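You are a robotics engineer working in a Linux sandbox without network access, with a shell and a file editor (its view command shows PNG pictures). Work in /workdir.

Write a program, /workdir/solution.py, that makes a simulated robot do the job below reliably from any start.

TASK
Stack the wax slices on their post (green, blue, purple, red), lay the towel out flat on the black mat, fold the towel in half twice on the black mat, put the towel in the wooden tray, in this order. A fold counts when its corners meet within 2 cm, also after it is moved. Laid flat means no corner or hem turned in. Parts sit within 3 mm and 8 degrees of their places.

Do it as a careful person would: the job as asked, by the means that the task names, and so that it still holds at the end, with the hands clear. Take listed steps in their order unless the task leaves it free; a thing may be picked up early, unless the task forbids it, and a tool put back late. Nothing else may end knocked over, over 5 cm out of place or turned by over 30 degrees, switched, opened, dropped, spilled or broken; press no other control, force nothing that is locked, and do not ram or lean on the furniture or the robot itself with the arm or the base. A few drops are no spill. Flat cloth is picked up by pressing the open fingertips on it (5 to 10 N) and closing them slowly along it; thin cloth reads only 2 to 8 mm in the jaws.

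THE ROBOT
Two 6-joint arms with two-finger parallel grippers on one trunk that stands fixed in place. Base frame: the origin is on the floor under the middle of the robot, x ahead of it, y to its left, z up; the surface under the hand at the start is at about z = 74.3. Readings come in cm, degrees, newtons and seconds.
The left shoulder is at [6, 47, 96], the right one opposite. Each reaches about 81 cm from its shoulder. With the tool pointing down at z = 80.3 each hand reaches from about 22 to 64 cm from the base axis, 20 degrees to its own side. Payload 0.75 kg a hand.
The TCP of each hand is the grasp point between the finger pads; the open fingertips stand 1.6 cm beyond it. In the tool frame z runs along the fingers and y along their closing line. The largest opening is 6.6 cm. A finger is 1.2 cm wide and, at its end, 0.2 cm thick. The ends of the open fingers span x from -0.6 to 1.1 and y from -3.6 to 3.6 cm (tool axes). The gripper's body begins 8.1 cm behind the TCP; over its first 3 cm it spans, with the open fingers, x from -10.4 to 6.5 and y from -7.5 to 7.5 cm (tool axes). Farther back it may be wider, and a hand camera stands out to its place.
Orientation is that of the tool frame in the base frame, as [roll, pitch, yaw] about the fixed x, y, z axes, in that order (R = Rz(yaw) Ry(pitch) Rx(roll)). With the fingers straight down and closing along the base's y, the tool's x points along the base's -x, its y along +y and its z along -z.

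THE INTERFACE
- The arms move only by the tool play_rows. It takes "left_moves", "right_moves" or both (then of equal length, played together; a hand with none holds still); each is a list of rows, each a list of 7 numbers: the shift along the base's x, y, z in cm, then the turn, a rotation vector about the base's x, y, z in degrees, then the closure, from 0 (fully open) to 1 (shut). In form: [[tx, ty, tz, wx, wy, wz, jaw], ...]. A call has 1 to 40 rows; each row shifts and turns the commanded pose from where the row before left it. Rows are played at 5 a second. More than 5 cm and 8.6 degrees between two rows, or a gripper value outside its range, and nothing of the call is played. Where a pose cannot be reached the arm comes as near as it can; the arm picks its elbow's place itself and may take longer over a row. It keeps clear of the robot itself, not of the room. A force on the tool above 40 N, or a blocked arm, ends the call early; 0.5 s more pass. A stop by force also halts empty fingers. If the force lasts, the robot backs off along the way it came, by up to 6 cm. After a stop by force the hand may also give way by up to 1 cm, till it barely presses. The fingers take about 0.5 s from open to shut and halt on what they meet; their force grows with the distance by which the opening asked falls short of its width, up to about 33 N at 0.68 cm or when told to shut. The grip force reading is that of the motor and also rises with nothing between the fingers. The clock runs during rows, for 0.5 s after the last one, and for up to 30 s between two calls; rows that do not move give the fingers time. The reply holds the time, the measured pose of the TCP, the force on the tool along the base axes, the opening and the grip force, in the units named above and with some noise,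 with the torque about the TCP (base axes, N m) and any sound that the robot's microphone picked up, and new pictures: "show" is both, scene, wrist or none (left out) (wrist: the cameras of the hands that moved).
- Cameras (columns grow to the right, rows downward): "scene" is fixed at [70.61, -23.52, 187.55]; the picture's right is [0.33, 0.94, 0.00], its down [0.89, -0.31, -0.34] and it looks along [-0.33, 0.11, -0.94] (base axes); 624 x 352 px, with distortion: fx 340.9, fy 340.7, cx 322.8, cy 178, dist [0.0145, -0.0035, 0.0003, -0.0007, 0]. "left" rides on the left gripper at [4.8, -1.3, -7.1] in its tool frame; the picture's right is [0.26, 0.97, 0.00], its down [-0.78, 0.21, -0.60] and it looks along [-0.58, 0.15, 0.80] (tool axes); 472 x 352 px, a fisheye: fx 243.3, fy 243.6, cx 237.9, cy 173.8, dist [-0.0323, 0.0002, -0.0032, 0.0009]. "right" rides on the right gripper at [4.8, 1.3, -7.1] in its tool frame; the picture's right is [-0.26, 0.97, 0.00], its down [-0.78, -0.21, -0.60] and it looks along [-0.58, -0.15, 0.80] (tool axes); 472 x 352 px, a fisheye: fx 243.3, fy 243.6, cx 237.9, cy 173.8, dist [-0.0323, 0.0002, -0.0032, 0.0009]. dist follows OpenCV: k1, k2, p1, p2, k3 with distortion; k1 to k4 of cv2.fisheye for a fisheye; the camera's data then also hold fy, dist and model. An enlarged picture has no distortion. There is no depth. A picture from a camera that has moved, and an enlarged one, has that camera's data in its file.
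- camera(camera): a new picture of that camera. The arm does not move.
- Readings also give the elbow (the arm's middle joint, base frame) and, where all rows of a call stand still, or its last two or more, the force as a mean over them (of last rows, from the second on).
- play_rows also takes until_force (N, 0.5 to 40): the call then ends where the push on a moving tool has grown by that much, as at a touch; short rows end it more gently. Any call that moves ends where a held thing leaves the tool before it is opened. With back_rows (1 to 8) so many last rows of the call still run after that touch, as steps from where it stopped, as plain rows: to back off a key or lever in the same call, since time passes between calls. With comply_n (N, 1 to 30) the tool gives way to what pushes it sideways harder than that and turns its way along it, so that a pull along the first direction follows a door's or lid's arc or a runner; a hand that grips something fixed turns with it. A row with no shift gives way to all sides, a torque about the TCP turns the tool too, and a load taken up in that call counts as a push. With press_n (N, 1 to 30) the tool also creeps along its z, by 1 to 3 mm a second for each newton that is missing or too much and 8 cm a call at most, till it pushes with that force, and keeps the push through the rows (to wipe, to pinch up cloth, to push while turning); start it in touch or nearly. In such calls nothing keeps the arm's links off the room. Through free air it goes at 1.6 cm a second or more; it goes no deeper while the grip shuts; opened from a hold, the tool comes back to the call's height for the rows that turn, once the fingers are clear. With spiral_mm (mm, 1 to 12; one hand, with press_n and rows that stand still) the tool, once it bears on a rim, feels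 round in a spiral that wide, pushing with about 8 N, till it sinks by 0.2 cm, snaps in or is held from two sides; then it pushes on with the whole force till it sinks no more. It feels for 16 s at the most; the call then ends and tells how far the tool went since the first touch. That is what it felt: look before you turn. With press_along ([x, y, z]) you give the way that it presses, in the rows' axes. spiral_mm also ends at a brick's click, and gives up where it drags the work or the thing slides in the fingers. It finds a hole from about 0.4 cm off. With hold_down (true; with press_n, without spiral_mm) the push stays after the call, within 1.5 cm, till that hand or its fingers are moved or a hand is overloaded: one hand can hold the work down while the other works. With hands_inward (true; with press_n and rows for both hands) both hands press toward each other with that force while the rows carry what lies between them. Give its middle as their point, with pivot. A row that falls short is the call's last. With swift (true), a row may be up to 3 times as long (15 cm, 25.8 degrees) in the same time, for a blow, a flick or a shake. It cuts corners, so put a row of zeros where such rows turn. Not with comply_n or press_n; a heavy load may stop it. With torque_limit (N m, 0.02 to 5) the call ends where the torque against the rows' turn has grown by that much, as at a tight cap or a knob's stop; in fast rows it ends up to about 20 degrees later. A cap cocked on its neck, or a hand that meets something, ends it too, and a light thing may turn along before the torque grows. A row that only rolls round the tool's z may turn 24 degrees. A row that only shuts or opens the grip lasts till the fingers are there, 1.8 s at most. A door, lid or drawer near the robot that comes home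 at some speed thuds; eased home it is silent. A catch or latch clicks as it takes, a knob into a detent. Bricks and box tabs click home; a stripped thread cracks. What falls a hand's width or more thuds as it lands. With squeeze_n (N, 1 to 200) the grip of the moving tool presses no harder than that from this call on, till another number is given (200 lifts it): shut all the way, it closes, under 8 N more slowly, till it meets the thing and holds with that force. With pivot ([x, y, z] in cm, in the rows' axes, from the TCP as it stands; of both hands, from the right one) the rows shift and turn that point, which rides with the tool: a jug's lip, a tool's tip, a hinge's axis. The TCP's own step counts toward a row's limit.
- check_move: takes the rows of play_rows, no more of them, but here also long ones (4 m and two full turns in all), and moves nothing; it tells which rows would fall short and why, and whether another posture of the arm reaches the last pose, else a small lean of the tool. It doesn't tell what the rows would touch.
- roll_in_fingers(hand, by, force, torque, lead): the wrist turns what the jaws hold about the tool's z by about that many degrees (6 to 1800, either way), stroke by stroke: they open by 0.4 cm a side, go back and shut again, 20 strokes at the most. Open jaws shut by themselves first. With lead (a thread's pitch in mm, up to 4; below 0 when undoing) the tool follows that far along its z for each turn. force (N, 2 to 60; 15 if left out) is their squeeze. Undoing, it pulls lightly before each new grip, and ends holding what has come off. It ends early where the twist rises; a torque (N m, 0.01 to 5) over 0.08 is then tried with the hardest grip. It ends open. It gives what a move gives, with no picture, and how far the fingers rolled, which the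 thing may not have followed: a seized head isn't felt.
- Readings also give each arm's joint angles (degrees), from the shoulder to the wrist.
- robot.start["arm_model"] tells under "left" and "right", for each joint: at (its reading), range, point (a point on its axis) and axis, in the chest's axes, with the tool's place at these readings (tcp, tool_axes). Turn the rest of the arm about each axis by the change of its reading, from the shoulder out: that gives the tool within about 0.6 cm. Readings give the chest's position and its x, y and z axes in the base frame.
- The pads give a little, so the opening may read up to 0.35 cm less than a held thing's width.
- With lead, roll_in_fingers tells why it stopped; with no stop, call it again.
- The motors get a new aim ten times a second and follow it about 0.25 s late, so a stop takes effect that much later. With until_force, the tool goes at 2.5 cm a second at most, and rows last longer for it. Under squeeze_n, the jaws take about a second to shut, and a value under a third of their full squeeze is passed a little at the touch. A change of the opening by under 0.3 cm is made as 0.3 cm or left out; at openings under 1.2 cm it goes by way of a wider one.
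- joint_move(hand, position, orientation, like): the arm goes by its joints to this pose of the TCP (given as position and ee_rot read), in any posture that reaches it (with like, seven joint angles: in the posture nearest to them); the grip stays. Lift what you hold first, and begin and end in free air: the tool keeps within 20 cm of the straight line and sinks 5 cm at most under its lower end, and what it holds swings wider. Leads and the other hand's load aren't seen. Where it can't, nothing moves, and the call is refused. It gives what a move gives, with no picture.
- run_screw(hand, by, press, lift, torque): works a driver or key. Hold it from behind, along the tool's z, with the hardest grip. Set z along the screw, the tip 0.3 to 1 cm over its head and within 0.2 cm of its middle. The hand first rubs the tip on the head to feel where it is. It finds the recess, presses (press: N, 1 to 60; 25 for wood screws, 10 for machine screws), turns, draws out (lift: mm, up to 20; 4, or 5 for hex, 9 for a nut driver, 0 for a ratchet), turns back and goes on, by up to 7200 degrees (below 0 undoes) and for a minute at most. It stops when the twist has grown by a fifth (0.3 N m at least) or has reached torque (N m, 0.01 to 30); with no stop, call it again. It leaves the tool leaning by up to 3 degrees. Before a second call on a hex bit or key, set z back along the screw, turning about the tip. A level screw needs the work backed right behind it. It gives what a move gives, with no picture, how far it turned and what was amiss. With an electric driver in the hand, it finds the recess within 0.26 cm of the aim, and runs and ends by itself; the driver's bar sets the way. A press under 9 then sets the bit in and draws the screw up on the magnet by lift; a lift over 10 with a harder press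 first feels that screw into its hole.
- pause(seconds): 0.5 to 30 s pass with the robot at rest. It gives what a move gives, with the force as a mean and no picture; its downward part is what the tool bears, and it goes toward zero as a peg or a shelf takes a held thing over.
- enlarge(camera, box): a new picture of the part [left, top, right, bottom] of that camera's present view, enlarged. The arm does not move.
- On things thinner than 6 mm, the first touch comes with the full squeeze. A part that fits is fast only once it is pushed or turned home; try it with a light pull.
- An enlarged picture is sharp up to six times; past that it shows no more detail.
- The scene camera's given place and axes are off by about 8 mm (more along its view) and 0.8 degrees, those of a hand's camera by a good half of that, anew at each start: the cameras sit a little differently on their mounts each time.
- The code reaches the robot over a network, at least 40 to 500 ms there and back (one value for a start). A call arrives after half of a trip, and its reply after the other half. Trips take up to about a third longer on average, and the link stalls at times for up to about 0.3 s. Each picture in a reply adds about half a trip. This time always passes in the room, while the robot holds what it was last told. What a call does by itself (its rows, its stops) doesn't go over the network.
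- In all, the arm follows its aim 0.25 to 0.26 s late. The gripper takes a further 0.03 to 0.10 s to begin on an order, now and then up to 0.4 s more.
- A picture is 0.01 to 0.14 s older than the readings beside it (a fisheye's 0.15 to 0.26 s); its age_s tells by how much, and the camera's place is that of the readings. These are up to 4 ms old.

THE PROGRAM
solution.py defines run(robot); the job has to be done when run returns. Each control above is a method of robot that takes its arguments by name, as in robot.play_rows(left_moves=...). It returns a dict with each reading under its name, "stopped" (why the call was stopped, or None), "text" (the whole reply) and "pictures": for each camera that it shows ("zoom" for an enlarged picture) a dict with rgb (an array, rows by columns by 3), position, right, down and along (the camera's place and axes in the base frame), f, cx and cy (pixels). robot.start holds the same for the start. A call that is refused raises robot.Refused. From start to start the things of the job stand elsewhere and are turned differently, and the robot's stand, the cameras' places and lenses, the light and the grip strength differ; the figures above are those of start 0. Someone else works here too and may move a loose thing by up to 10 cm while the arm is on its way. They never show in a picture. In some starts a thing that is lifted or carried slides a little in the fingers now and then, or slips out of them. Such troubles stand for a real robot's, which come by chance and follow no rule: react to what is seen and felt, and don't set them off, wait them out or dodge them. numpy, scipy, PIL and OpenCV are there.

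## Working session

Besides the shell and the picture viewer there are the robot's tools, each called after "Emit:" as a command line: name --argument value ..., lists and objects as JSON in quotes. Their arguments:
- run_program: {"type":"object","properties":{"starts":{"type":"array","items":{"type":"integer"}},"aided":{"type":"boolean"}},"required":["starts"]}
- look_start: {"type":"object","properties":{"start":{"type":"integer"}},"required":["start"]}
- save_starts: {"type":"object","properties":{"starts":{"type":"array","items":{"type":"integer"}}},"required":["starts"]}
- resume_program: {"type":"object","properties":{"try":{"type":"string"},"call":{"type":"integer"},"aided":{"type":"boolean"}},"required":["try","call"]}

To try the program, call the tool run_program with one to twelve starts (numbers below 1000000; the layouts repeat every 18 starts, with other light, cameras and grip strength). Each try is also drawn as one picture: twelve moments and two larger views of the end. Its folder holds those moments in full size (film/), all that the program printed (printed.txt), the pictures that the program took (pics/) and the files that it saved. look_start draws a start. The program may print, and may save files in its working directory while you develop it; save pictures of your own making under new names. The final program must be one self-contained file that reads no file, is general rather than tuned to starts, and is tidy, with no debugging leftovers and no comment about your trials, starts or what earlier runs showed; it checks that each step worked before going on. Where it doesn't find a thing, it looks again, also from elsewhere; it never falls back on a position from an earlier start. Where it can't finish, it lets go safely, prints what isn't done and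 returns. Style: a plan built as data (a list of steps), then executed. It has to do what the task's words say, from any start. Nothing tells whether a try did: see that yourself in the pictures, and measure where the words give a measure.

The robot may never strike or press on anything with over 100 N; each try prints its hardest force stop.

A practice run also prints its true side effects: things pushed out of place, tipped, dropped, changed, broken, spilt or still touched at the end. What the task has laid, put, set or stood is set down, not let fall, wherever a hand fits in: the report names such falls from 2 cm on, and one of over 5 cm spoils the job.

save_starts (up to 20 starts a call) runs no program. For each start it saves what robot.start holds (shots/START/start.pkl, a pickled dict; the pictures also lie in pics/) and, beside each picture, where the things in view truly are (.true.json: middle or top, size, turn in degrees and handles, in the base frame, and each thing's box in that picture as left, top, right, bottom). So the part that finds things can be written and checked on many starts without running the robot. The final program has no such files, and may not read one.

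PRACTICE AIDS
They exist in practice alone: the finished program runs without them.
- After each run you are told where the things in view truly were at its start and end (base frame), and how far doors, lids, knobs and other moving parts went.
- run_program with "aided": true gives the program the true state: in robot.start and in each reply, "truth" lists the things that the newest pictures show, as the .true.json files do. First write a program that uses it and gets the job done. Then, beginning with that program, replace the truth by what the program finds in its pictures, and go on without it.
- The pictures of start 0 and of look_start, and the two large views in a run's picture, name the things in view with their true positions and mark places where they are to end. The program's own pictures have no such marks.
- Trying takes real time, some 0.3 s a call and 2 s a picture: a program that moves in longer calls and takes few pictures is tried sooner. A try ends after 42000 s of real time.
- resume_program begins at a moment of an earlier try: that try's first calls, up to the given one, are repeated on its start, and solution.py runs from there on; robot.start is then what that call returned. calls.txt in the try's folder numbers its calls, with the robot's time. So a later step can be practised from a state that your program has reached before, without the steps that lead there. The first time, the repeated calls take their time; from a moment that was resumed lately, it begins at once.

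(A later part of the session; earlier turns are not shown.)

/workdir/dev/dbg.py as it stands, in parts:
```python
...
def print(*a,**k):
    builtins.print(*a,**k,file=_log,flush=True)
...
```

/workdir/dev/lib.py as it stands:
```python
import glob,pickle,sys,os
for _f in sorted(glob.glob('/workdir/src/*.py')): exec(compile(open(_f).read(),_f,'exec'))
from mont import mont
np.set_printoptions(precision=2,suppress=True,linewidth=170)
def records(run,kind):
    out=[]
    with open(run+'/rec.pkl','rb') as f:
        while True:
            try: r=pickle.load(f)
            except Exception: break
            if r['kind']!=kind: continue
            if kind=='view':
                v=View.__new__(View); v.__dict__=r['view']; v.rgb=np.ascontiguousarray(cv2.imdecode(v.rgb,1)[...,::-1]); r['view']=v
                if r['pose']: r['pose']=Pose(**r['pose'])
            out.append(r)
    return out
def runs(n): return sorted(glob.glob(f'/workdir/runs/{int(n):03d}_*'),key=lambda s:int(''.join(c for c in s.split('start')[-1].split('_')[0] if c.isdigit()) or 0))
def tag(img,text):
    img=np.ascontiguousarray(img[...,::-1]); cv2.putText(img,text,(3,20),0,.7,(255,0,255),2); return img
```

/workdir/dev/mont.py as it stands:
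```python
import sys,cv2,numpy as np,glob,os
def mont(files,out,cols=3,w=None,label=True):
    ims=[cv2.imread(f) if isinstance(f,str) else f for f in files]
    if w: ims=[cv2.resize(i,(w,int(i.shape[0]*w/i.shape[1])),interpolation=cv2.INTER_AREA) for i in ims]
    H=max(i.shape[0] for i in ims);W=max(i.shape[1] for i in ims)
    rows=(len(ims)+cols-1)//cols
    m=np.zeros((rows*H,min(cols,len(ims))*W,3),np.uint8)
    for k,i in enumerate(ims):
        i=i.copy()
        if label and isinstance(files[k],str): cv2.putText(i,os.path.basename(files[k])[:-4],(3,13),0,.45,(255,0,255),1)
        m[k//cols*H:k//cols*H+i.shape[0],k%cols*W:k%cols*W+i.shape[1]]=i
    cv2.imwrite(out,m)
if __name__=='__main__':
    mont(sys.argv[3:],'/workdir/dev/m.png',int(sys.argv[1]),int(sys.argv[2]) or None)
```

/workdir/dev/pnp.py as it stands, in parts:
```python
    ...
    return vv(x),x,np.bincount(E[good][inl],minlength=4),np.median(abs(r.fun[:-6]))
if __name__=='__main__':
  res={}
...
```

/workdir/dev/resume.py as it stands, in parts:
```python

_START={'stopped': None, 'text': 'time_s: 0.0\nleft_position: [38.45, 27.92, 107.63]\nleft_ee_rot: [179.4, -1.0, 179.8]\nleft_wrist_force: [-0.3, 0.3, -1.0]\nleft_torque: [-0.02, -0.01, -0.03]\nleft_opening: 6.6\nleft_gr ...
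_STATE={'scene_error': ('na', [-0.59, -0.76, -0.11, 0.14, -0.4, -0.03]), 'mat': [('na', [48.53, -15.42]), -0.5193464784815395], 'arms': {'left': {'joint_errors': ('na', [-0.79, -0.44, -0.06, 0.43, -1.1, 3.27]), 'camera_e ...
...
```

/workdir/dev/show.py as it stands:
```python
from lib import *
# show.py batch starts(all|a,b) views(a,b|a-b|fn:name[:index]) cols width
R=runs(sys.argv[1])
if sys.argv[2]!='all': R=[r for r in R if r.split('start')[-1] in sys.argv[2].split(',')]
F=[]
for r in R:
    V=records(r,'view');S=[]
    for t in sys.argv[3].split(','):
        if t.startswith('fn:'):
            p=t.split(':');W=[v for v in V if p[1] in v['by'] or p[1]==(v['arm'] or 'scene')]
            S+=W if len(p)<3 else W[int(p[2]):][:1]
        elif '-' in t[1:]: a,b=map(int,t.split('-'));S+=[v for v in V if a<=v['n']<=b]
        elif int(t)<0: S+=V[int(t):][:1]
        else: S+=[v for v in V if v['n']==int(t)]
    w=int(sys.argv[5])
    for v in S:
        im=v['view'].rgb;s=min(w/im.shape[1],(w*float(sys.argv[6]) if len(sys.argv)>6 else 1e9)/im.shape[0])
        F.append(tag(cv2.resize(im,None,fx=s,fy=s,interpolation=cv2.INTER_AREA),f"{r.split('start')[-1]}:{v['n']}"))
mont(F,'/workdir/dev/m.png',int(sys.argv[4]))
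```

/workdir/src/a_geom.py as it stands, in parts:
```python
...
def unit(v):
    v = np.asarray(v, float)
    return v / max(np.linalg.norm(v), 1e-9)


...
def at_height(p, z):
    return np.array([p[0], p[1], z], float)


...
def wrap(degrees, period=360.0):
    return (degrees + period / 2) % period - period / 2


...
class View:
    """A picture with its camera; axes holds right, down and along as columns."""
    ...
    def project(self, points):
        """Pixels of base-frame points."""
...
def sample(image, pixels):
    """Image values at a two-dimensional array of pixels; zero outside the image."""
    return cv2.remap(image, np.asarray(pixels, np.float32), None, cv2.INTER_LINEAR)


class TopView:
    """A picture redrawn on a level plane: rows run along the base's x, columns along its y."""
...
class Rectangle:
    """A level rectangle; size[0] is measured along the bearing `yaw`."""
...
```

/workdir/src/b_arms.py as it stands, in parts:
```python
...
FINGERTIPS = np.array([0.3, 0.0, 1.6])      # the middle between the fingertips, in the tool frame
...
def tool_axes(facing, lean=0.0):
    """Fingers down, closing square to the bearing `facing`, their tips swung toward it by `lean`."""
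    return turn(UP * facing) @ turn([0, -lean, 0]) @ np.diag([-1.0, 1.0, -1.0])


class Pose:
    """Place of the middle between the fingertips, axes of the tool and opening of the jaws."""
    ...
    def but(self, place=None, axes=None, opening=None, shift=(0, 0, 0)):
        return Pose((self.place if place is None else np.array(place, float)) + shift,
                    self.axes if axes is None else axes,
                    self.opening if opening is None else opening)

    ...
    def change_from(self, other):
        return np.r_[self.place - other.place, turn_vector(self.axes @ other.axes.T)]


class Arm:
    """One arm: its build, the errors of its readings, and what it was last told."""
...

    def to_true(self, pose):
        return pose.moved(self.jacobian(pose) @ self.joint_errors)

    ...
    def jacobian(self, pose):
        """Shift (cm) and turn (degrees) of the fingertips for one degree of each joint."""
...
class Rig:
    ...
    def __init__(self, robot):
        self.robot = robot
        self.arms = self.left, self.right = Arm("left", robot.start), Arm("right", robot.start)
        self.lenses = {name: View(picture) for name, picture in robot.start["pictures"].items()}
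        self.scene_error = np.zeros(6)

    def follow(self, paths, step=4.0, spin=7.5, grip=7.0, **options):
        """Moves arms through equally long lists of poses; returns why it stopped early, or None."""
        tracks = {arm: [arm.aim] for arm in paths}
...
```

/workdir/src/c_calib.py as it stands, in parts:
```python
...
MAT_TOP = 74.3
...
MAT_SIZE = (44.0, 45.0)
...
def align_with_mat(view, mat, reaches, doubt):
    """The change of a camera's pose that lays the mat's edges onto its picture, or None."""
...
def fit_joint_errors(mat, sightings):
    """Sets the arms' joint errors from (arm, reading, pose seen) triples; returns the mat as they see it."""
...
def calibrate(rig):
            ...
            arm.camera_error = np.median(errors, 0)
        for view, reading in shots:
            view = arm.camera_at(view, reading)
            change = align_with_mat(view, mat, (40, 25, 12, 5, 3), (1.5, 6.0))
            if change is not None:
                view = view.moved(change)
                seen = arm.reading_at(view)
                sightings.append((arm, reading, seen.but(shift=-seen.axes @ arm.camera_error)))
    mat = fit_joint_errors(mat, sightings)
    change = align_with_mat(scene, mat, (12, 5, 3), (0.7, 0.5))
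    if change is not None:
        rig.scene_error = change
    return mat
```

```bash
cd /workdir; grep -v "view" runs/008_start16/log.txt | sed -E 's/err \[[^]]*\]//; s/rt=[0-9]+ //' | cut -c1-170; python3 dev/show.py 8 all 2-25 6 320 0.76
```

```text
VARIANT 3.4 3 8 0 0
  #42 t=70.9 l n=18 at [35.94 -0.76 77.14] f=-5 l=2  F [-5.7  9.2  0.6] op 3.45 gf 0.1  
  #43 t=72.1 l n=3 at [36.19 -1.19 74.84] f=-5 l=2  F [-8.8 14.9  9.3] op 3.38 gf 0.0  
  #44 t=73.5 l n=4 at [36.21 -1.23 74.83] f=-5 l=2  F [-7.4 15.   9.8] op 3.38 gf 0.0 {'press_n': 8} 
  #46 t=75.7 l n=6 at [36.19 -2.02 74.9 ] f=-5 l=3  F [-5.5  7.5 10.7] op 0.0 gf 22.2 {'press_n': 8} 
  #48 t=77.4 l n=5 at [35.61 -1.1  78.2 ] f=-5 l=2  F [ 0.  -0.1 -4.6] op 0.0 gf 22.9  
RESULT 0.0
  #50 t=80.2 l n=10 at [35.29 -0.43 78.47] f=-5 l=2  F [ 0.9  0.3 -3.6] op 3.4 gf 0.0  
VARIANT 5 4 8 0 0
  #52 t=81.3 l n=2 at [36.48 -2.57 77.2 ] f=-5 l=8  F [ 0.6 -1.3  2.2] op 5.0 gf 0.1  
  #53 t=82.3 l n=2 at [36.51 -2.57 74.83] f=-5 l=8  F [-7.4 11.6 13.6] op 4.96 gf 0.1  
  #54 t=83.6 l n=4 at [36.49 -2.58 74.84] f=-5 l=8  F [-7.2 12.5 10.7] op 4.96 gf 0.1 {'press_n': 8} 
  #56 t=91.9 l n=9 at [36.54 -3.33 74.86] f=-5 l=9  F [-0.1 -2.  10.8] op 0.63 gf 8.6 {'press_n': 8} 
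  #58 t=93.6 l n=5 at [36.17 -2.21 78.08] f=-5 l=8  F [ 0.7 -1.1 -4.3] op 0.53 gf 5.5  
RESULT 0.53
  #60 t=96.6 l n=10 at [36.01 -0.72 78.48] f=-5 l=8  F [ 0.3 -0.6 -3.9] op 5.0 gf 0.0  
VARIANT 3.4 3 5 0 0
  #62 t=97.7 l n=2 at [35.06 -2.18 76.92] f=-5 l=3  F [ 0.  -0.5  2.8] op 3.4 gf 0.0  
  #63 t=98.7 l n=2 at [35.15 -2.3  74.82] f=-5 l=3  F [-6.2  8.2 14.3] op 3.33 gf 0.0  
  #64 t=100.1 l n=4 at [35.14 -2.28 74.83] f=-5 l=3  F [-2.4  4.1  8.3] op 3.37 gf 0.0 {'press_n': 5} 
  #66 t=103.3 l n=6 at [35.12 -2.63 74.84] f=-5 l=3  F [-2.6  1.8  7.1] op 0.37 gf 33.1 {'press_n': 5} 
  #68 t=105.0 l n=5 at [34.91 -1.67 78.61] f=-5 l=2  F [ 1.1 -2.5 -4.9] op 0.37 gf 32.9  
RESULT 0.37
  #70 t=107.8 l n=10 at [34.96 -0.64 78.6 ] f=-5 l=2  F [ 0.3 -0.8 -4.1] op 3.37 gf 0.0  
VARIANT 2.4 2.2 8 0 0
  #72 t=108.9 l n=2 at [33.45 -2.78 77.38] f=-5 l=3  F [ 1.  -1.2  1.9] op 2.36 gf 0.1  
  #73 t=109.9 l n=2 at [33.48 -2.76 74.79] f=-5 l=2  F [-8.4 14.3 11.9] op 2.33 gf 0.0  
  #74 t=111.2 l n=4 at [33.48 -2.76 74.8 ] f=-5 l=2  F [-7.4 12.4  9.5] op 2.33 gf 0.0 {'press_n': 8} 
  #76 t=113.1 l n=4 at [33.51 -3.15 74.83] f=-5 l=3  F [-7.3 10.6 10.1] op 0.0 gf 25.4 {'press_n': 8} 
  #78 t=114.8 l n=5 at [33.27 -2.33 78.14] f=-5 l=3  F [ 0.6  0.2 -4.5] op 0.0 gf 26.0  
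RESULT 0.0
  #80 t=117.6 l n=10 at [34.12 -0.55 78.58] f=-5 l=2  F [ 0.2 -1.1 -4.8] op 2.4 gf 0.1  
VARIANT 3.4 2.8 8 -90 0
  #82 t=120.9 l n=13 at [33.9  -3.23 77.38] f=-95 l=4  F [ 1.2 -1.6  1.6] op 3.3 gf 0.1  
  #83 t=122.3 l n=3 at [33.98 -3.35 74.84] f=-95 l=4  F [-9.5 16.5 14.4] op 3.42 gf 0.1  
  #84 t=123.6 l n=4 at [33.98 -3.35 74.85] f=-95 l=4  F [-5.3  6.6 10.7] op 3.43 gf 0.1 {'press_n': 8} 
  #86 t=127.1 l n=6 at [34.89 -3.55 74.83] f=-95 l=5  F [-0.9  2.3  9.2] op 0.39 gf 33.5 {'press_n': 8} 
  #88 t=128.8 l n=5 at [34.23 -2.85 77.91] f=-95 l=3  F [ 3.3 -2.2 -4.2] op 0.39 gf 32.2  
RESULT 0.39
  #90 t=132.0 l n=11 at [34.52 -0.45 78.49] f=-95 l=3  F [ 0.4 -0.1 -4. ] op 3.38 gf 0.2  
VARIANT 4 1.2 8 -90 0
  #92 t=133.1 l n=2 at [33.29 -1.72 77.01] f=-95 l=1  F [-0.1  1.8  2.1] op 3.98 gf 0.1  
  #93 t=134.3 l n=3 at [33.47 -1.92 74.81] f=-95 l=1  F [-10.1  18.9  17.1] op 3.88 gf 0.1  
  #94 t=135.6 l n=4 at [33.47 -1.95 74.83] f=-95 l=1  F [-6.   9.6 11.6] op 3.89 gf 0.1 {'press_n': 8} 
  #96 t=142.7 l n=7 at [34.57 -2.02 74.79] f=-94 l=1  F [-2.8  8.2  9.5] op 0.48 gf 5.7 {'press_n': 8} 
  #98 t=144.4 l n=5 at [33.47 -1.41 78.21] f=-95 l=3  F [ 0.8 -0.8 -4.2] op 0.41 gf 4.4  
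RESULT 0.41
  #100 t=147.2 l n=10 at [33.02 -0.24 78.66] f=-95 l=2  F [ 0.5 -0.7 -3.7] op 4.01 gf 0.0  
VARIANT 4 2 8 -45 -0.7
  #102 t=149.3 l n=7 at [34.23 -2.55 77.04] f=-50 l=2  F [ 0.7 -1.2  3. ] op 4.01 gf 0.0  
  #103 t=150.4 l n=3 at [34.25 -2.44 74.78] f=-50 l=2  F [-11.2  18.1  15.5] op 4.05 gf 0.5  
  #104 t=151.8 l n=4 at [34.24 -2.44 74.81] f=-50 l=2  F [-7.5 13.6  9.8] op 4.05 gf 0.7 {'press_n': 8} 
  #106 t=159.5 l n=7 at [35.3  -2.08 74.77] f=-49 l=2  F [ 1.8  2.6 10.9] op 0.56 gf 6.8 {'press_n': 8} 
  #108 t=161.1 l n=5 at [34.06 -2.21 78.44] f=-50 l=0  F [ 0.3 -0.9 -4.5] op 0.54 gf 5.7  
RESULT 0.54
  #110 t=168.6 l n=10 at [33.96 -0.82 78.84] f=-50 l=0  F [ 0.1 -0.1 -3.6] op 4.05 gf 0.1  
VARIANT 3.4 3 12 0 0
  #112 t=170.7 l n=7 at [34.84 -2.54 77.37] f=-5 l=4  F [ 0.7 -0.3  2.9] op 3.43 gf 0.1  
  #113 t=171.8 l n=3 at [34.69 -2.67 74.82] f=-5 l=4  F [-8.2 15.9 11.4] op 3.42 gf 0.1  
  #114 t=173.2 l n=4 at [34.69 -2.69 74.81] f=-5 l=4  F [-4.1  8.3 14.3] op 3.4 gf 0.0 {'press_n': 12} 
  #116 t=186.0 l n=6 at [34.7  -3.65 74.85] f=-5 l=5  F [-4.2  7.3 14.7] op 0.58 gf 5.9 {'press_n': 12} 
  #118 t=188.1 l n=5 at [34.1  -2.36 77.44] f=-5 l=4  F [ 2.1 -4.   0. ] op 0.0 gf 25.4  ['stopped in row 5 (left hand): the held thing left the tool; the commanded pose 
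RESULT 0.0
  #120 t=190.8 l n=9 at [35.29 -1.01 79.83] f=-5 l=4  F [-0.1 -0.1 -3.4] op 3.4 gf 0.1  
```

View /workdir/dev/m.png

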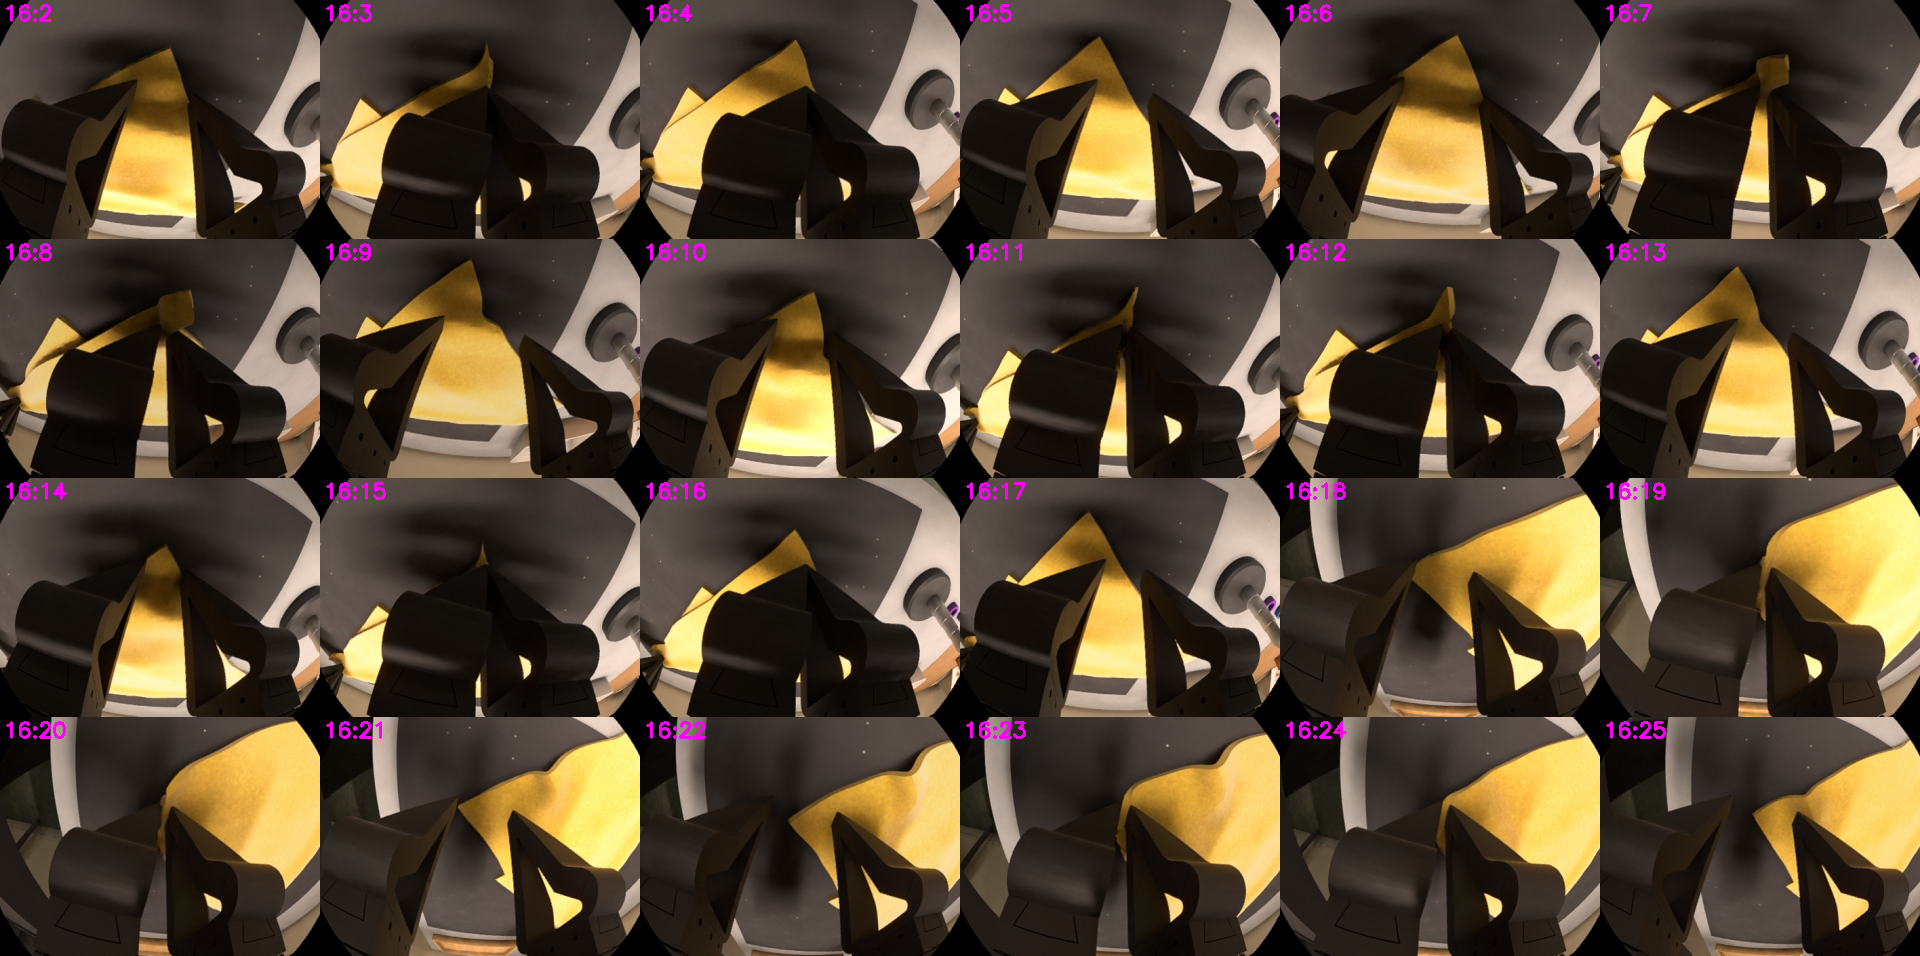

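```bash
cd /workdir/dev && cat > fric.py <<'EOF'
from lib import *
for run in runs(7)[:7]:
    n=run.split('start')[-1]; st=pickle.load(open(f'/workdir/shots/{n}/start.pkl','rb'))
    for name in ('left','right'):
        arm=Arm(name,st); E=[];D=[];T=[]
        for r in records(run,'move'):
            if r['arm']!=name: continue
            if r['opts'] or r['stopped']: break
            P=[Pose(**r['before'][0])]+[Pose(**c) for c in r['cmds']]; rd=Pose(**r['read'])
            if rd.place[2]<78: break
            J=arm.jacobian(rd); e=np.linalg.solve(J,rd.change_from(P[-1]))
            dq=[np.linalg.solve(arm.jacobian(b),b.change_from(a)) for a,b in zip(P,P[1:])]
            E.append(e);D.append(dq)
        if len(E)<5: continue
        E=np.array(E)
        def sim(x):
            f,b=x[:6],x[6:]; s=np.zeros(6); out=[]
            for dq in D:
                for d in dq: s=np.clip(s-d,-abs(f),abs(f))
                out.append(s+b)
            return (np.array(out)-E)[1:]
        fit=least_squares(lambda x:np.r_[sim(x).ravel(),.3*x[6:]],np.r_[np.full(6,.5),np.zeros(6)])
        print(n,name[0],len(E),'f',abs(fit.x[:6]),'b',fit.x[6:],'rms',sim(fit.x).std(0))
EOF
python3 fric.py
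```

```text
0 l 10 f [0.18 0.85 0.   0.01 0.08 0.11] b [ 0.16  0.31  0.06 -0.33  0.    0.18] rms [0.15 0.3  0.5  0.26 0.34 0.29]
0 r 11 f [0.   0.97 0.61 0.   0.29 0.25] b [-0.79  0.6  -0.88  1.6   1.74 -1.13] rms [0.19 0.37 0.66 0.14 0.36 0.34]
2 l 10 f [0.19 0.83 0.   0.09 0.   0.07] b [ 0.02  0.16  0.44 -0.27 -0.31  0.07] rms [0.14 0.46 0.69 0.37 0.5  0.19]
2 r 11 f [0.14 1.   0.   0.   0.   0.12] b [-0.7   0.47 -1.18  1.3   1.59 -0.89] rms [0.22 0.64 1.5  0.37 1.21 0.36]
3 l 10 f [0.18 0.79 0.13 0.   0.15 0.09] b [ 0.29  0.53  0.28 -0.38 -0.26  0.41] rms [0.12 0.24 0.53 0.27 0.5  0.26]
3 r 11 f [0.01 1.11 0.22 0.04 0.   0.09] b [-0.67  0.5  -1.01  1.43  1.67 -0.79] rms [0.29 0.55 1.02 0.55 0.81 0.47]
5 l 10 f [0.21 0.89 0.39 0.   0.16 0.25] b [ 0.14  0.79  0.01 -0.28 -0.02  0.3 ] rms [0.07 0.19 0.42 0.17 0.33 0.11]
5 r 11 f [0.03 0.93 0.19 0.01 0.   0.3 ] b [-0.72  0.64 -1.32  1.57  1.91 -1.04] rms [0.13 0.22 0.46 0.19 0.49 0.27]
6 l 10 f [0.23 1.02 0.01 0.08 0.07 0.  ] b [ 0.03  0.16 -0.   -0.21 -0.    0.17] rms [0.14 0.21 0.47 0.42 0.52 0.29]
6 r 11 f [0.   0.94 0.03 0.01 0.   0.  ] b [-0.76  0.56 -1.12  1.42  1.54 -0.8 ] rms [0.25 0.47 1.03 0.36 0.93 0.34]
```

```bash
cd /workdir/dev && cat > fric.py <<'EOF'
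from lib import *
for run in runs(7):
    n=run.split('start')[-1]; st=pickle.load(open(f'/workdir/shots/{n}/start.pkl','rb'))
    for name in ('left','right'):
        arm=Arm(name,st); E=[];D=[];JJ=[]
        for r in records(run,'move'):
            if r['arm']!=name: continue
            if r['opts'] or r['stopped']: break
            P=[Pose(**r['before'][0])]+[Pose(**c) for c in r['cmds']]; rd=Pose(**r['read'])
            if rd.place[2]<78: break
            fix=arm.reading.axes.T@tool_axes(0)
            P=[Pose(p.tcp+p.axes@fix@FINGERTIPS,p.axes@fix,0) for p in P]
            JJ.append(arm.jacobian(rd)); E.append(rd.change_from(P[-1]))
            D.append([np.linalg.solve(arm.jacobian(b),b.change_from(a)) for a,b in zip(P,P[1:])])
        if len(E)<5: continue
        E=np.array(E)
        def sim(x):
            f,b=x[:6],np.r_[x[6:],0,0,0]; s=np.zeros(6); out=[]
            for dq,J in zip(D,JJ):
                for d in dq: s=np.clip(s-d,-abs(f),abs(f))
                out.append(J@s+b)
            return (np.array(out)-E)[1:]
        fit=least_squares(lambda x:np.r_[(sim(x)*[2,2,2,1,1,1]).ravel(),.1*x[6:]],np.r_[np.full(6,.5),np.zeros(3)])
        print(n,name[0],len(E),'f',abs(fit.x[:6]),'cmd0',st[name+'_position']+fit.x[6:],fit.x[6:],'rms',np.sqrt((sim(fit.x)**2).mean(0)))
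        if n=='3' and name=='left': print(E);print(sim(fit.x))
EOF
python3 fric.py
```

```text
0 l 10 f [0.24 1.12 0.13 0.36 1.48 0.29] cmd0 [ 40.44  37.22 104.12] [ 0.31 -0.05 -0.38] rms [0.19 0.24 0.28 0.25 0.18 0.21]
0 r 11 f [0.25 0.   0.36 0.   0.97 0.06] cmd0 [35.05  0.5  96.25] [0.   0.09 0.62] rms [0.22 0.14 0.36 0.55 0.6  0.47]
2 l 10 f [0.19 0.74 0.24 0.11 1.37 0.21] cmd0 [ 35.96  45.57 108.56] [ 0.24 -0.09 -0.42] rms [0.16 0.19 0.36 0.27 0.18 0.14]
2 r 11 f [0.23 0.86 0.   0.02 0.91 0.  ] cmd0 [35.21  1.68 96.09] [ 0.21 -0.02  0.44] rms [0.23 0.2  0.39 0.59 0.86 0.55]
3 l 10 f [0.21 0.59 0.   0.34 1.1  0.23] cmd0 [ 35.98  38.41 102.71] [ 0.31 -0.02 -0.35] rms [0.14 0.23 0.44 0.39 0.15 0.21]
[[-0.32 -0.28 -0.24 -0.31  1.16 -0.21]
 [ 0.19  0.27 -0.13  0.88  0.65  0.37]
 [ 0.17  0.31 -0.74  1.11  0.8  -0.06]
 [-0.09 -0.08 -0.08  0.8   0.2  -0.04]
 [-0.04 -0.1  -1.49  1.84  1.44 -0.72]
 [ 0.04 -0.1   0.3  -0.3   0.53 -0.21]
 [ 0.03  0.01  0.21 -0.11  0.6  -0.21]
 [ 0.05  0.01  0.28 -0.08  0.5  -0.21]
 [ 0.03 -0.    0.18 -0.11  0.6  -0.21]
 [-0.11  0.14  0.24  0.2   0.72  0.16]]
[[ 0.12  0.2  -0.4   0.12 -0.08  0.08]
 [ 0.03  0.04  0.87 -0.83 -0.28  0.2 ]
 [ 0.13  0.28  0.3  -0.19 -0.15  0.03]
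 [ 0.    0.31  0.6  -0.72 -0.13  0.47]
 [-0.15 -0.16 -0.36  0.28  0.05  0.19]
 [-0.13 -0.27 -0.27  0.1  -0.01  0.19]
 [-0.16 -0.27 -0.34  0.06  0.08  0.19]
 [-0.13 -0.26 -0.24  0.1  -0.01  0.19]
 [ 0.25  0.13 -0.11  0.15 -0.27  0.03]]
3 r 11 f [0.11 0.   0.25 0.   0.73 0.  ] cmd0 [35.09  1.64 96.37] [0.01 0.12 0.77] rms [0.17 0.12 0.33 0.46 0.61 0.54]
5 l 10 f [0.12 0.92 0.   0.12 1.29 0.26] cmd0 [ 38.19  44.59 101.53] [ 0.5  -0.02 -0.39] rms [0.2  0.28 0.42 0.24 0.32 0.13]
5 r 11 f [0.1  0.83 0.   0.1  0.92 0.  ] cmd0 [35.25  0.45 95.96] [0.19 0.1  0.4 ] rms [0.24 0.19 0.29 0.65 0.95 0.38]
6 l 10 f [0.26 1.13 0.   0.28 1.24 0.16] cmd0 [ 40.35  42.9  107.07] [ 0.31 -0.1  -0.11] rms [0.16 0.24 0.26 0.27 0.23 0.15]
6 r 11 f [0.17 0.   0.07 0.03 0.44 0.05] cmd0 [28.6   2.08 96.22] [0.07 0.06 0.68] rms [0.19 0.1  0.31 0.46 0.56 0.45]
7 l 10 f [0.24 0.69 0.   0.2  1.07 0.11] cmd0 [47.34 36.78 98.15] [ 0.42 -0.12 -0.03] rms [0.18 0.2  0.4  0.38 0.19 0.34]
7 r 11 f [0.14 0.   0.69 0.06 1.15 0.  ] cmd0 [35.22  0.56 96.13] [0.1  0.08 0.53] rms [0.19 0.17 0.34 0.41 0.56 0.32]
9 l 10 f [0.26 0.57 0.   0.14 1.13 0.23] cmd0 [ 35.57  37.18 100.88] [ 0.42 -0.07 -0.23] rms [0.18 0.21 0.4  0.25 0.16 0.13]
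9 r 11 f [0.26 0.   0.3  0.   0.75 0.04] cmd0 [35.01  0.83 96.41] [-0.03 -0.06  0.77] rms [0.21 0.08 0.27 0.47 0.48 0.45]
16 l 10 f [0.05 0.56 0.   0.   1.17 0.04] cmd0 [ 38.66  27.93 107.51] [ 0.21  0.01 -0.12] rms [0.16 0.15 0.41 0.22 0.18 0.35]
16 r 11 f [0.14 0.   0.51 0.04 0.81 0.01] cmd0 [ 28.18  -5.68 107.85] [-0.13 -0.13  0.54] rms [0.14 0.11 0.21 0.39 0.44 0.37]
```

```bash
cd /workdir/dev && cat > col.py <<'EOF'
from lib import *
import json
for n in range(18):
    st=pickle.load(open(f'/workdir/shots/{n}/start.pkl','rb')); v=View(st['pictures']['scene']); T={o['name']:o for o in json.load(open(f'/workdir/shots/{n}/pics/000_scene.true.json'))['things']}
    if n==0: print(json.dumps(T)[:1800])
    out=[]
    for k,r in (('towel',6),('wooden tray',7),('black mat',0)):
        c=np.array(T[k].get('centre') or T[k].get('top'))
        if r==0: c=c+[25,0,0]; r=1.5
        p=sample(cv2.GaussianBlur(v.rgb.astype(np.float32),(0,0),.7),v.project([[c+[a,b,0] for a in np.linspace(-r,r,20)] for b in np.linspace(-r,r,20)])).reshape(-1,3); p=p[p[:,0]>60]
        if len(p): out.append(f"{np.median(p,0).astype(int)} {np.percentile((p[:,1]-p[:,2])/p[:,0],[5,50,95])}")
    print(n,T['black mat']['top'][:2],*out)
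EOF
python3 col.py
```

```text
{"stepped ring post": {"name": "stepped ring post", "centre": [26.9, 22.3, 78.7], "size": [7.6, 7.6, 9.5], "yaw": 158.0, "tilt": 0, "foot_top_z": [74.0, 83.5], "box": [391, 125, 413, 148]}, "wax ring slice": {"name": "wax ring slice", "centre": [28.0, 38.2, 74.6], "size": [2.9, 2.9, 1.2], "yaw": -97.0, "tilt": 0, "foot_top_z": [74.0, 75.2], "box": [438, 123, 447, 132]}, "towel": {"name": "towel", "centre": [58.0, 34.2, 76.0], "corners": [[47.1, 27.7, 76.9], [65.0, 23.1, 76.5], [69.0, 41.7, 74.7], [50.5, 45.0, 76.5]], "top_z": 79.6, "own_corners": [[52.7, 45.3, 78.3], [48.8, 29.0, 79.6], [64.9, 23.2, 78.2], [69.0, 41.7, 74.7]], "lies_open": 0.38, "box": [441, 173, 507, 234]}, "black mat": {"name": "black mat", "top": [48.5, -5.0, 74.3], "size": [44.6, 43.6], "yaw": -90.0}, "wooden tray": {"name": "wooden tray", "top": [48.5, -46.0, 74.5], "size": [20.0, 24.0], "yaw": -98.0}, "washing tub": {"name": "washing tub", "centre": [58.2, 34.2, 76.5], "size": [21.0, 21.0, 5.0], "yaw": -101.0, "tilt": 0, "foot_top_z": [74.0, 79.0], "box": [437, 168, 517, 238]}}
0 [48.5, -5.0] [233 189  71] [0.43 0.51 0.56] [225 178 113] [0.28 0.29 0.3 ] [187 185 176] [0.05 0.05 0.06]
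1 [53.5, 0.0] [212 171  63] [0.44 0.51 0.54] [187 148  92] [0.29 0.3  0.31] [157 156 147] [0.05 0.06 0.07]
2 [53.5, -5.0] [172 142  53] [0.46 0.51 0.55] [164 130  80] [0.3  0.31 0.32] [131 134 127] [0.05 0.05 0.06]
3 [48.5, -10.0] [206 164  64] [0.41 0.49 0.52] [191 148  94] [0.27 0.28 0.29] [157 154 152] [0.01 0.02 0.02]
4 [53.5, 0.0] [161 137  55] [0.42 0.5  0.54] [155 129  86] [0.26 0.28 0.28] [130 137 141] [-0.03 -0.03 -0.02]
5 [53.5, -5.0] [190 148  53] [0.43 0.5  0.53] [175 134  81] [0.29 0.3  0.31] [148 143 134] [0.05 0.06 0.07]
6 [48.5, -5.0] [177 148  55] [0.48 0.53 0.57] [168 137  82] [0.32 0.33 0.34] [134 138 127] [0.08 0.08 0.09]
7 [48.5, -10.0] [218 181  68] [0.44 0.51 0.54] [218 175 111] [0.29 0.3  0.31] [160 161 152] [0.05 0.06 0.07]
8 [48.5, 0.0] [167 134  49] [0.44 0.51 0.54] [160 125  78] [0.28 0.29 0.3 ] [128 127 121] [0.05 0.05 0.05]
9 [48.5, -10.0] [210 178  71] [0.44 0.51 0.54] [201 166 110] [0.27 0.28 0.29] [156 161 157] [0.02 0.02 0.03]
10 [48.5, -10.0] [188 146  52] [0.42 0.5  0.53] [181 137  83] [0.29 0.3  0.31] [146 140 129] [0.07 0.07 0.08]
11 [58.5, 0.0] [193 157  56] [0.45 0.53 0.56] [173 138  83] [0.31 0.32 0.32] [145 146 135] [0.07 0.08 0.08]
12 [48.5, 0.0] [207 163  55] [0.45 0.52 0.54] [202 156  92] [0.31 0.32 0.32] [161 156 140] [0.1 0.1 0.1]
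13 [48.5, 0.0] [208 176  69] [0.43 0.51 0.54] [196 161 106] [0.27 0.28 0.29] [154 159 155] [0.02 0.02 0.03]
14 [48.5, 0.0] [243 212  88] [0.43 0.51 0.54] [239 198 133] [0.26 0.27 0.28] [207 213 211] [0.01 0.01 0.01]
15 [48.5, 0.0] [186 161  65] [0.42 0.52 0.55] [172 144  95] [0.28 0.29 0.3 ] [148 158 158] [-0.01 -0.    0.  ]
16 [48.5, -15.0] [182 146  53] [0.44 0.51 0.54] [172 135  84] [0.28 0.3  0.31] [143 142 136] [0.03 0.04 0.05]
17 [48.5, -10.0] [185 143  52] [0.44 0.5  0.53] [181 137  81] [0.3  0.31 0.32] [145 139 127] [0.07 0.08 0.08]
```

```bash
cd /workdir/dev && python3 -c "
import pickle,numpy as np
np.set_printoptions(precision=2,suppress=True,linewidth=200)
d=pickle.load(open('../shots/0/start.pkl','rb'))
for k,v in d['arm_model']['left'].items(): print(k,np.array(v).tolist())
"; grep -h "out of reach" ../runs/00[5-7]*/log.txt | grep -o "row [0-9]*: [^;]*;" | sed 's/row [0-9]*: //' | sort | uniq -c
python3 - <<'EOF'
import json
for n in range(18):
    T=json.load(open(f'/workdir/shots/{n}/pics/000_scene.true.json'))['things']
    g=lambda k:[[round(x) for x in (o.get('centre') or o['top'])[:2]]+([round(o['yaw']+90)] if k in('tray','tub') else []) for o in T if k in o['name']]
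    print(n,*g('mat'),'post',*g('post'),'tub',*g('tub'),'tray',*g('tray')[:1],'rings',*g('slice'))
EOF
```

```text
at [15.92, -0.04, 0.0, 92.97, -0.03, 88.28, 15.77]
range [[-175.0, 175.0], [-104.0, 70.0], [0.0, 0.0], [2.0, 178.0], [-175.0, 175.0], [-105.0, 126.0], [-175.0, 175.0]]
point [[6.0, 47.0, -4.8], [6.0, 47.0, 0.0], [6.0, 47.0, 0.0], [11.7, 45.37, 30.0], [30.91, 39.89, 28.98], [40.52, 37.15, 28.47], [40.3, 37.22, 18.0]]
axis [[0.0, 0.0, -1.0], [0.2744, 0.9616, 0.0], [0.0, 0.0, 0.0], [0.2744, 0.9616, 0.0], [-0.9604, 0.274, 0.0511], [0.2744, 0.9616, 0.0005], [0.0202, -0.0063, 0.9998]]
slides [False, False, False, False, False, False, False]
tcp [40.12, 37.28, 8.5]
tool_axes [[-0.9998, 0.0018, 0.0194], [0.002, 1.0, 0.0062], [-0.0194, 0.0063, -0.9998]]
      1 joint 2 at its end (1 is at the shoulder);
      3 joint 6 at its end (1 is at the shoulder);
      3 the arm is stretched;
0 [48, -5] post [27, 22] tub [58, 34, -11] tray [48, -46, -8] rings [37, 22] [36, 32] [40, 39] [28, 38]
1 [54, 0] post [41, 28] tub tray [48, -41, -10] rings [39, 52] [34, 39] [36, 46] [43, 42]
2 [54, -5] post [39, 26] tub tray [50, -46, -5] rings [45, 42] [39, 49] [30, 26] [40, 35]
3 [48, -10] post [32, 20] tub [55, 28, -7] tray [41, -48, 14] rings [39, 35] [27, 41] [31, 35] [35, 29]
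4 [54, 0] post [40, 40] tub [62, 38, -16] tray [47, -41, 8] rings [44, 26] [39, 31] [45, 51] [36, 52]
5 [54, -5] post [41, 26] tub [62, 34, 6] tray [46, -45, -15] rings [41, 39] [35, 47] [32, 24] [34, 35]
6 [48, -5] post [35, 27] tub [55, 33, 2] tray [46, -43, 4] rings [39, 43] [30, 46] [38, 37] [26, 22]
7 [48, -10] post [29, 19] tub [56, 28, -9] tray [53, -50, 19] rings [34, 42] [37, 31] [32, 34] [40, 22]
8 [48, 0] post [34, 29] tub [54, 36, 7] tray [44, -38, 0] rings [29, 42] [38, 51] [35, 41] [31, 50]
9 [48, -10] post [31, 19] tub [56, 30, -8] tray [47, -50, -14] rings [38, 30] [31, 29] [34, 39] [28, 35]
10 [48, -10] post [29, 25] tub [56, 30, -19] tray [40, -49, 8] rings [39, 33] [35, 18] [29, 42] [29, 33]
11 [58, 0] post [45, 28] tub tray [56, -41, 13] rings [49, 48] [41, 38] [39, 49] [47, 41]
12 [48, 0] post [36, 28] tub [58, 40, 4] tray [50, -36, -4] rings [27, 33] [35, 48] [40, 42] [33, 38]
13 [48, 0] post [32, 35] tub [61, 38, -24] tray [42, -40, -25] rings [28, 26] [41, 46] [42, 52] [26, 52]
14 [48, 0] post [30, 28] tub [62, 38, 12] tray [40, -40, -7] rings [37, 51] [32, 42] [28, 36] [41, 40]
15 [48, 0] post [35, 35] tub [59, 38, -6] tray [50, -41, 9] rings [44, 48] [27, 52] [37, 44] [34, 52]
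16 [48, -15] post [35, 14] tub [63, 21, 2] tray [41, -54, 6] rings [31, 32] [38, 30] [37, 24] [29, 23]
17 [48, -10] post [32, 19] tub [61, 28, 6] tray [46, -49, 11] rings [38, 30] [30, 42] [32, 27] [31, 34]
```

```bash
cd /workdir && python3 - <<'EOF'
s=open('src/b_arms.py').read()
s=s.replace('''    def to_true(self, pose):''','''    def take_up_lag(self):
        """Counts further moves from where the hand has really got to."""
        self.command = self.reading.but(opening=self.command.opening)

    def to_true(self, pose):''')
s=s.replace('''        self.scene_error = np.zeros(6)
''','''        self.scene_error = np.zeros(6)
        self.mat = None
        self.obstacles = {}
''')
open('src/b_arms.py','w').write(s)
s=open('src/c_calib.py').read()
s=s.replace('''    mat = fit_joint_errors(mat, sightings)
    change = align_with_mat(scene, mat,''','''    rig.mat = fit_joint_errors(mat, sightings)
    change = align_with_mat(scene, rig.mat,''').replace('''        rig.scene_error = change
    return mat
''','''        rig.scene_error = change
''')
open('src/c_calib.py','w').write(s)
EOF
cat > src/e_outline.py <<'EOF'


# ---------------------------------------------------------------- seeing the towel and the tray

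TOWEL_LENGTH, TOWEL_WIDTH = 35.0, 25.0
CLOTH_TOP = MAT_TOP + 0.4
TRAY_FLOOR, TRAY_RIM = 74.5, 76.4


def yellowness(rgb):
    """About 0.5 on the towel, 0.3 on wood and 0 on what is grey."""
    red, green, blue = cv2.split(cv2.GaussianBlur(rgb.astype(np.float32), (0, 0), 0.8))
    return (np.minimum(red, green) - blue) / (np.maximum(red, green) + 4)


def largest_outline(top, mask):
    """The outline, as base x and y, of the largest patch of a top view's mask, or None."""
    mask = cv2.morphologyEx(np.uint8(mask), cv2.MORPH_OPEN, np.ones((3, 3), np.uint8))
    contours, _ = cv2.findContours(mask, cv2.RETR_EXTERNAL, cv2.CHAIN_APPROX_NONE)
    contour = max(contours, key=cv2.contourArea, default=None)
    if contour is None or cv2.contourArea(contour) * top.cell ** 2 < 15:
        return None
    return Outline(top.low + top.cell * contour[:, 0, ::-1])


def fit_line(points):
    """Middle, direction and scatter of points along a line."""
    middle = points.mean(0)
    _, spread, (along, _) = np.linalg.svd(points - middle, full_matrices=False)
    return middle, along * math.copysign(1, along @ (points[-1] - points[0])), spread[1] / len(points) ** 0.5


class Corner:
    """A tip of an outline; neatness is near 1 where it is sharp and square, with straight sides."""

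    def __init__(self, sides):
        self.place = sides[0][0]
        lines = [fit_line(side[4:]) for side in sides]
        self.edges = [along for _, along, _ in lines]
        self.inward = unit(sum(self.edges))
        self.angle = math.degrees(math.acos(np.clip(self.edges[0] @ self.edges[1], -1, 1)))
        self.neatness = 0.0
        if 50 < self.angle < 130:
            reach = np.linalg.solve(np.column_stack(self.edges) * [1, -1], lines[1][0] - lines[0][0])
            meeting = lines[0][0] + reach[0] * self.edges[0]
            blunt = np.linalg.norm(np.vstack(sides) - meeting, axis=1).min()
            self.neatness = math.exp(-((self.angle - 90) / 18) ** 2 - (blunt / 0.9) ** 2
                                     - (max(scatter for _, _, scatter in lines) / 0.22) ** 2)
            if blunt < 0.6:
                self.place = meeting


class Outline:
    """A closed outline on a level plane, with its tips and the smallest rectangle round it."""

    STEP = 0.15

    def __init__(self, points):
        points = ndimage.gaussian_filter1d(points, 1.0, axis=0, mode="wrap")
        run = np.r_[0, np.cumsum(np.linalg.norm(np.diff(points, axis=0), axis=1))]
        self.points = np.column_stack([np.interp(np.arange(0, run[-1], self.STEP), run, c) for c in points.T])
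        self.area = cv2.contourArea(np.float32(self.points))
        middle, size, yaw = cv2.minAreaRect(np.float32(self.points))
        self.box = Rectangle(middle, sorted(size)[::-1], wrap(yaw + 90 * (size[1] > size[0]), 180))
        ahead, behind = (np.roll(self.points, n, 0) - self.points for n in (-14, 14))
        bend = wrap(np.degrees(np.arctan2(*ahead.T) - np.arctan2(*-behind.T)))
        bend *= np.sign(bend.sum())
        tips = np.flatnonzero((bend > 30) & (bend == ndimage.maximum_filter1d(bend, 31, mode="wrap")))
        self.corners = [Corner([self.points.take(i + way * np.arange(32), 0, mode="wrap") for way in (-1, 1)])
                        for i in tips]


def towel_in(view, low, high, z, cell=0.15):
    top = TopView(view, low, high, z, cell)
    return largest_outline(top, (sample(yellowness(view.rgb), top.pixels) > 0.385) & top.seen)


def tray_in(view, mat):
    top = TopView(view, mat.middle + [-40, -68], mat.middle + [35, -10], TRAY_RIM, 0.25)
    shade = sample(yellowness(view.rgb), top.pixels)
    towel = ndimage.binary_dilation(shade > 0.385, iterations=3)
    return largest_outline(top, (shade > 0.22) & ~towel & top.seen)
EOF
cat > dev/t_out.py <<'EOF'
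from lib import *
def draw(v,o,z=CLOTH_TOP):
    im=v.rgb.copy()
    if o is None: return im
    P=lambda p:tuple(int(round(x)) for x in v.project(at_height(p,z)))
    for p in o.points[::3]: cv2.circle(im,P(p),0,(0,0,255))
    for c in o.corners:
        cv2.line(im,P(c.place),P(c.place+3*c.inward),(255,0,0)); cv2.putText(im,f'{c.neatness:.2f}',P(c.place),0,.5,(0,255,255),1)
    return im
if __name__=='__main__':
    F=[]
    for s,n in ((5,13),(5,17),(7,23),(9,20),(11,23),(16,17)):
        r=[r for r in records(f'/workdir/runs/007_start{s}','view') if r['n']==n][0]
        o=towel_in(r['view'],(15,-45),(85,35),CLOTH_TOP); F.append(tag(draw(r['view'],o),f'{s}'))
        print([(c.place,round(c.angle)) for c in o.corners if c.neatness>.4],r['truth']['towel']['own_corners'])
    for n in range(18):
        import json
        st=pickle.load(open(f'/workdir/shots/{n}/start.pkl','rb')); v=View(st['pictures']['scene']); T={o['name']:o for o in json.load(open(f'/workdir/shots/{n}/pics/000_scene.true.json'))['things']}
        b=tray_in(v,Rectangle(T['black mat']['top'],MAT_SIZE,0)).box; print(n,b.middle-T['wooden tray']['top'][:2],b.size,round(b.yaw),T['wooden tray']['yaw']+90)
    mont(F,'m.png',3)
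EOF
cd dev; python3 t_out.py
```

```text
[] [[47.3, 19.9, 98.3], [41.0, 6.2, 77.8], [40.2, -11.7, 75.6], [37.7, -2.0, 74.6]]
[(array([65.06, -2.97]), 82)] [[56.7, 19.0, 77.1], [64.1, -3.4, 74.6], [56.9, -22.4, 75.8], [53.8, -16.0, 76.8]]
[(array([31.28,  1.31]), 84)] [[50.6, 18.1, 77.7], [31.6, 0.7, 75.1], [55.0, -23.6, 77.9], [43.8, -1.3, 74.6]]
[(array([ 39.66, -21.08]), 89), (array([50.74, 12.2 ]), 80), (array([38.6 ,  7.44]), 86)] [[51.0, 11.5, 75.4], [39.6, -12.7, 75.4], [39.3, -21.3, 74.6], [38.9, 6.9, 74.6]]
[(array([39.07,  5.34]), 82)] [[57.8, 25.6, 74.4], [39.0, 4.8, 74.8], [59.4, -17.1, 76.4], [46.2, -0.1, 74.6]]
[(array([ 55.39, -23.19]), 78), (array([53.12, 14.78]), 79), (array([33.11, -1.29]), 85)] [[52.3, 15.5, 75.6], [33.1, -1.2, 74.8], [52.9, -28.0, 77.4], [37.6, -11.1, 74.7]]
0 [-0.24  0.55] [25.26 21.18] -8 -8.0
1 [0.48 0.66] [25.25 21.5 ] -10 -10.0
2 [-0.79  0.81] [25.18 22.08] -6 -5.0
3 [2.11 1.16] [25.2  21.32] 14 14.0
4 [-1.03 -0.66] [24.95 21.07] 8 8.0
5 [-0.04 -0.69] [25.52 21.84] -14 -15.0
6 [-0.82 -0.04] [25.62 22.25] 4 4.0
7 [2.69 0.76] [25.08 21.36] 18 19.0
8 [ 0.58 -1.2 ] [25.25 21.5 ] 0 0.0
9 [ 0.9  -1.27] [25.29 21.41] -13 -14.0
10 [0.89 0.  ] [25.45 21.7 ] 8 8.0
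11 [ 1.23 -0.11] [25.49 21.65] 13 13.0
12 [-0.08  0.21] [25.98 22.24] -4 -4.0
13 [-0.85  0.73] [25.4  21.44] -25 -25.0
14 [-0.26  0.35] [24.98 20.95] -8 -7.0
15 [0.83 0.33] [25.15 21.07] 9 9.0
16 [-0.32  0.16] [25.62 21.65] 6 6.0
17 [ 1.26 -0.88] [25.63 22.15] 12 11.0
```

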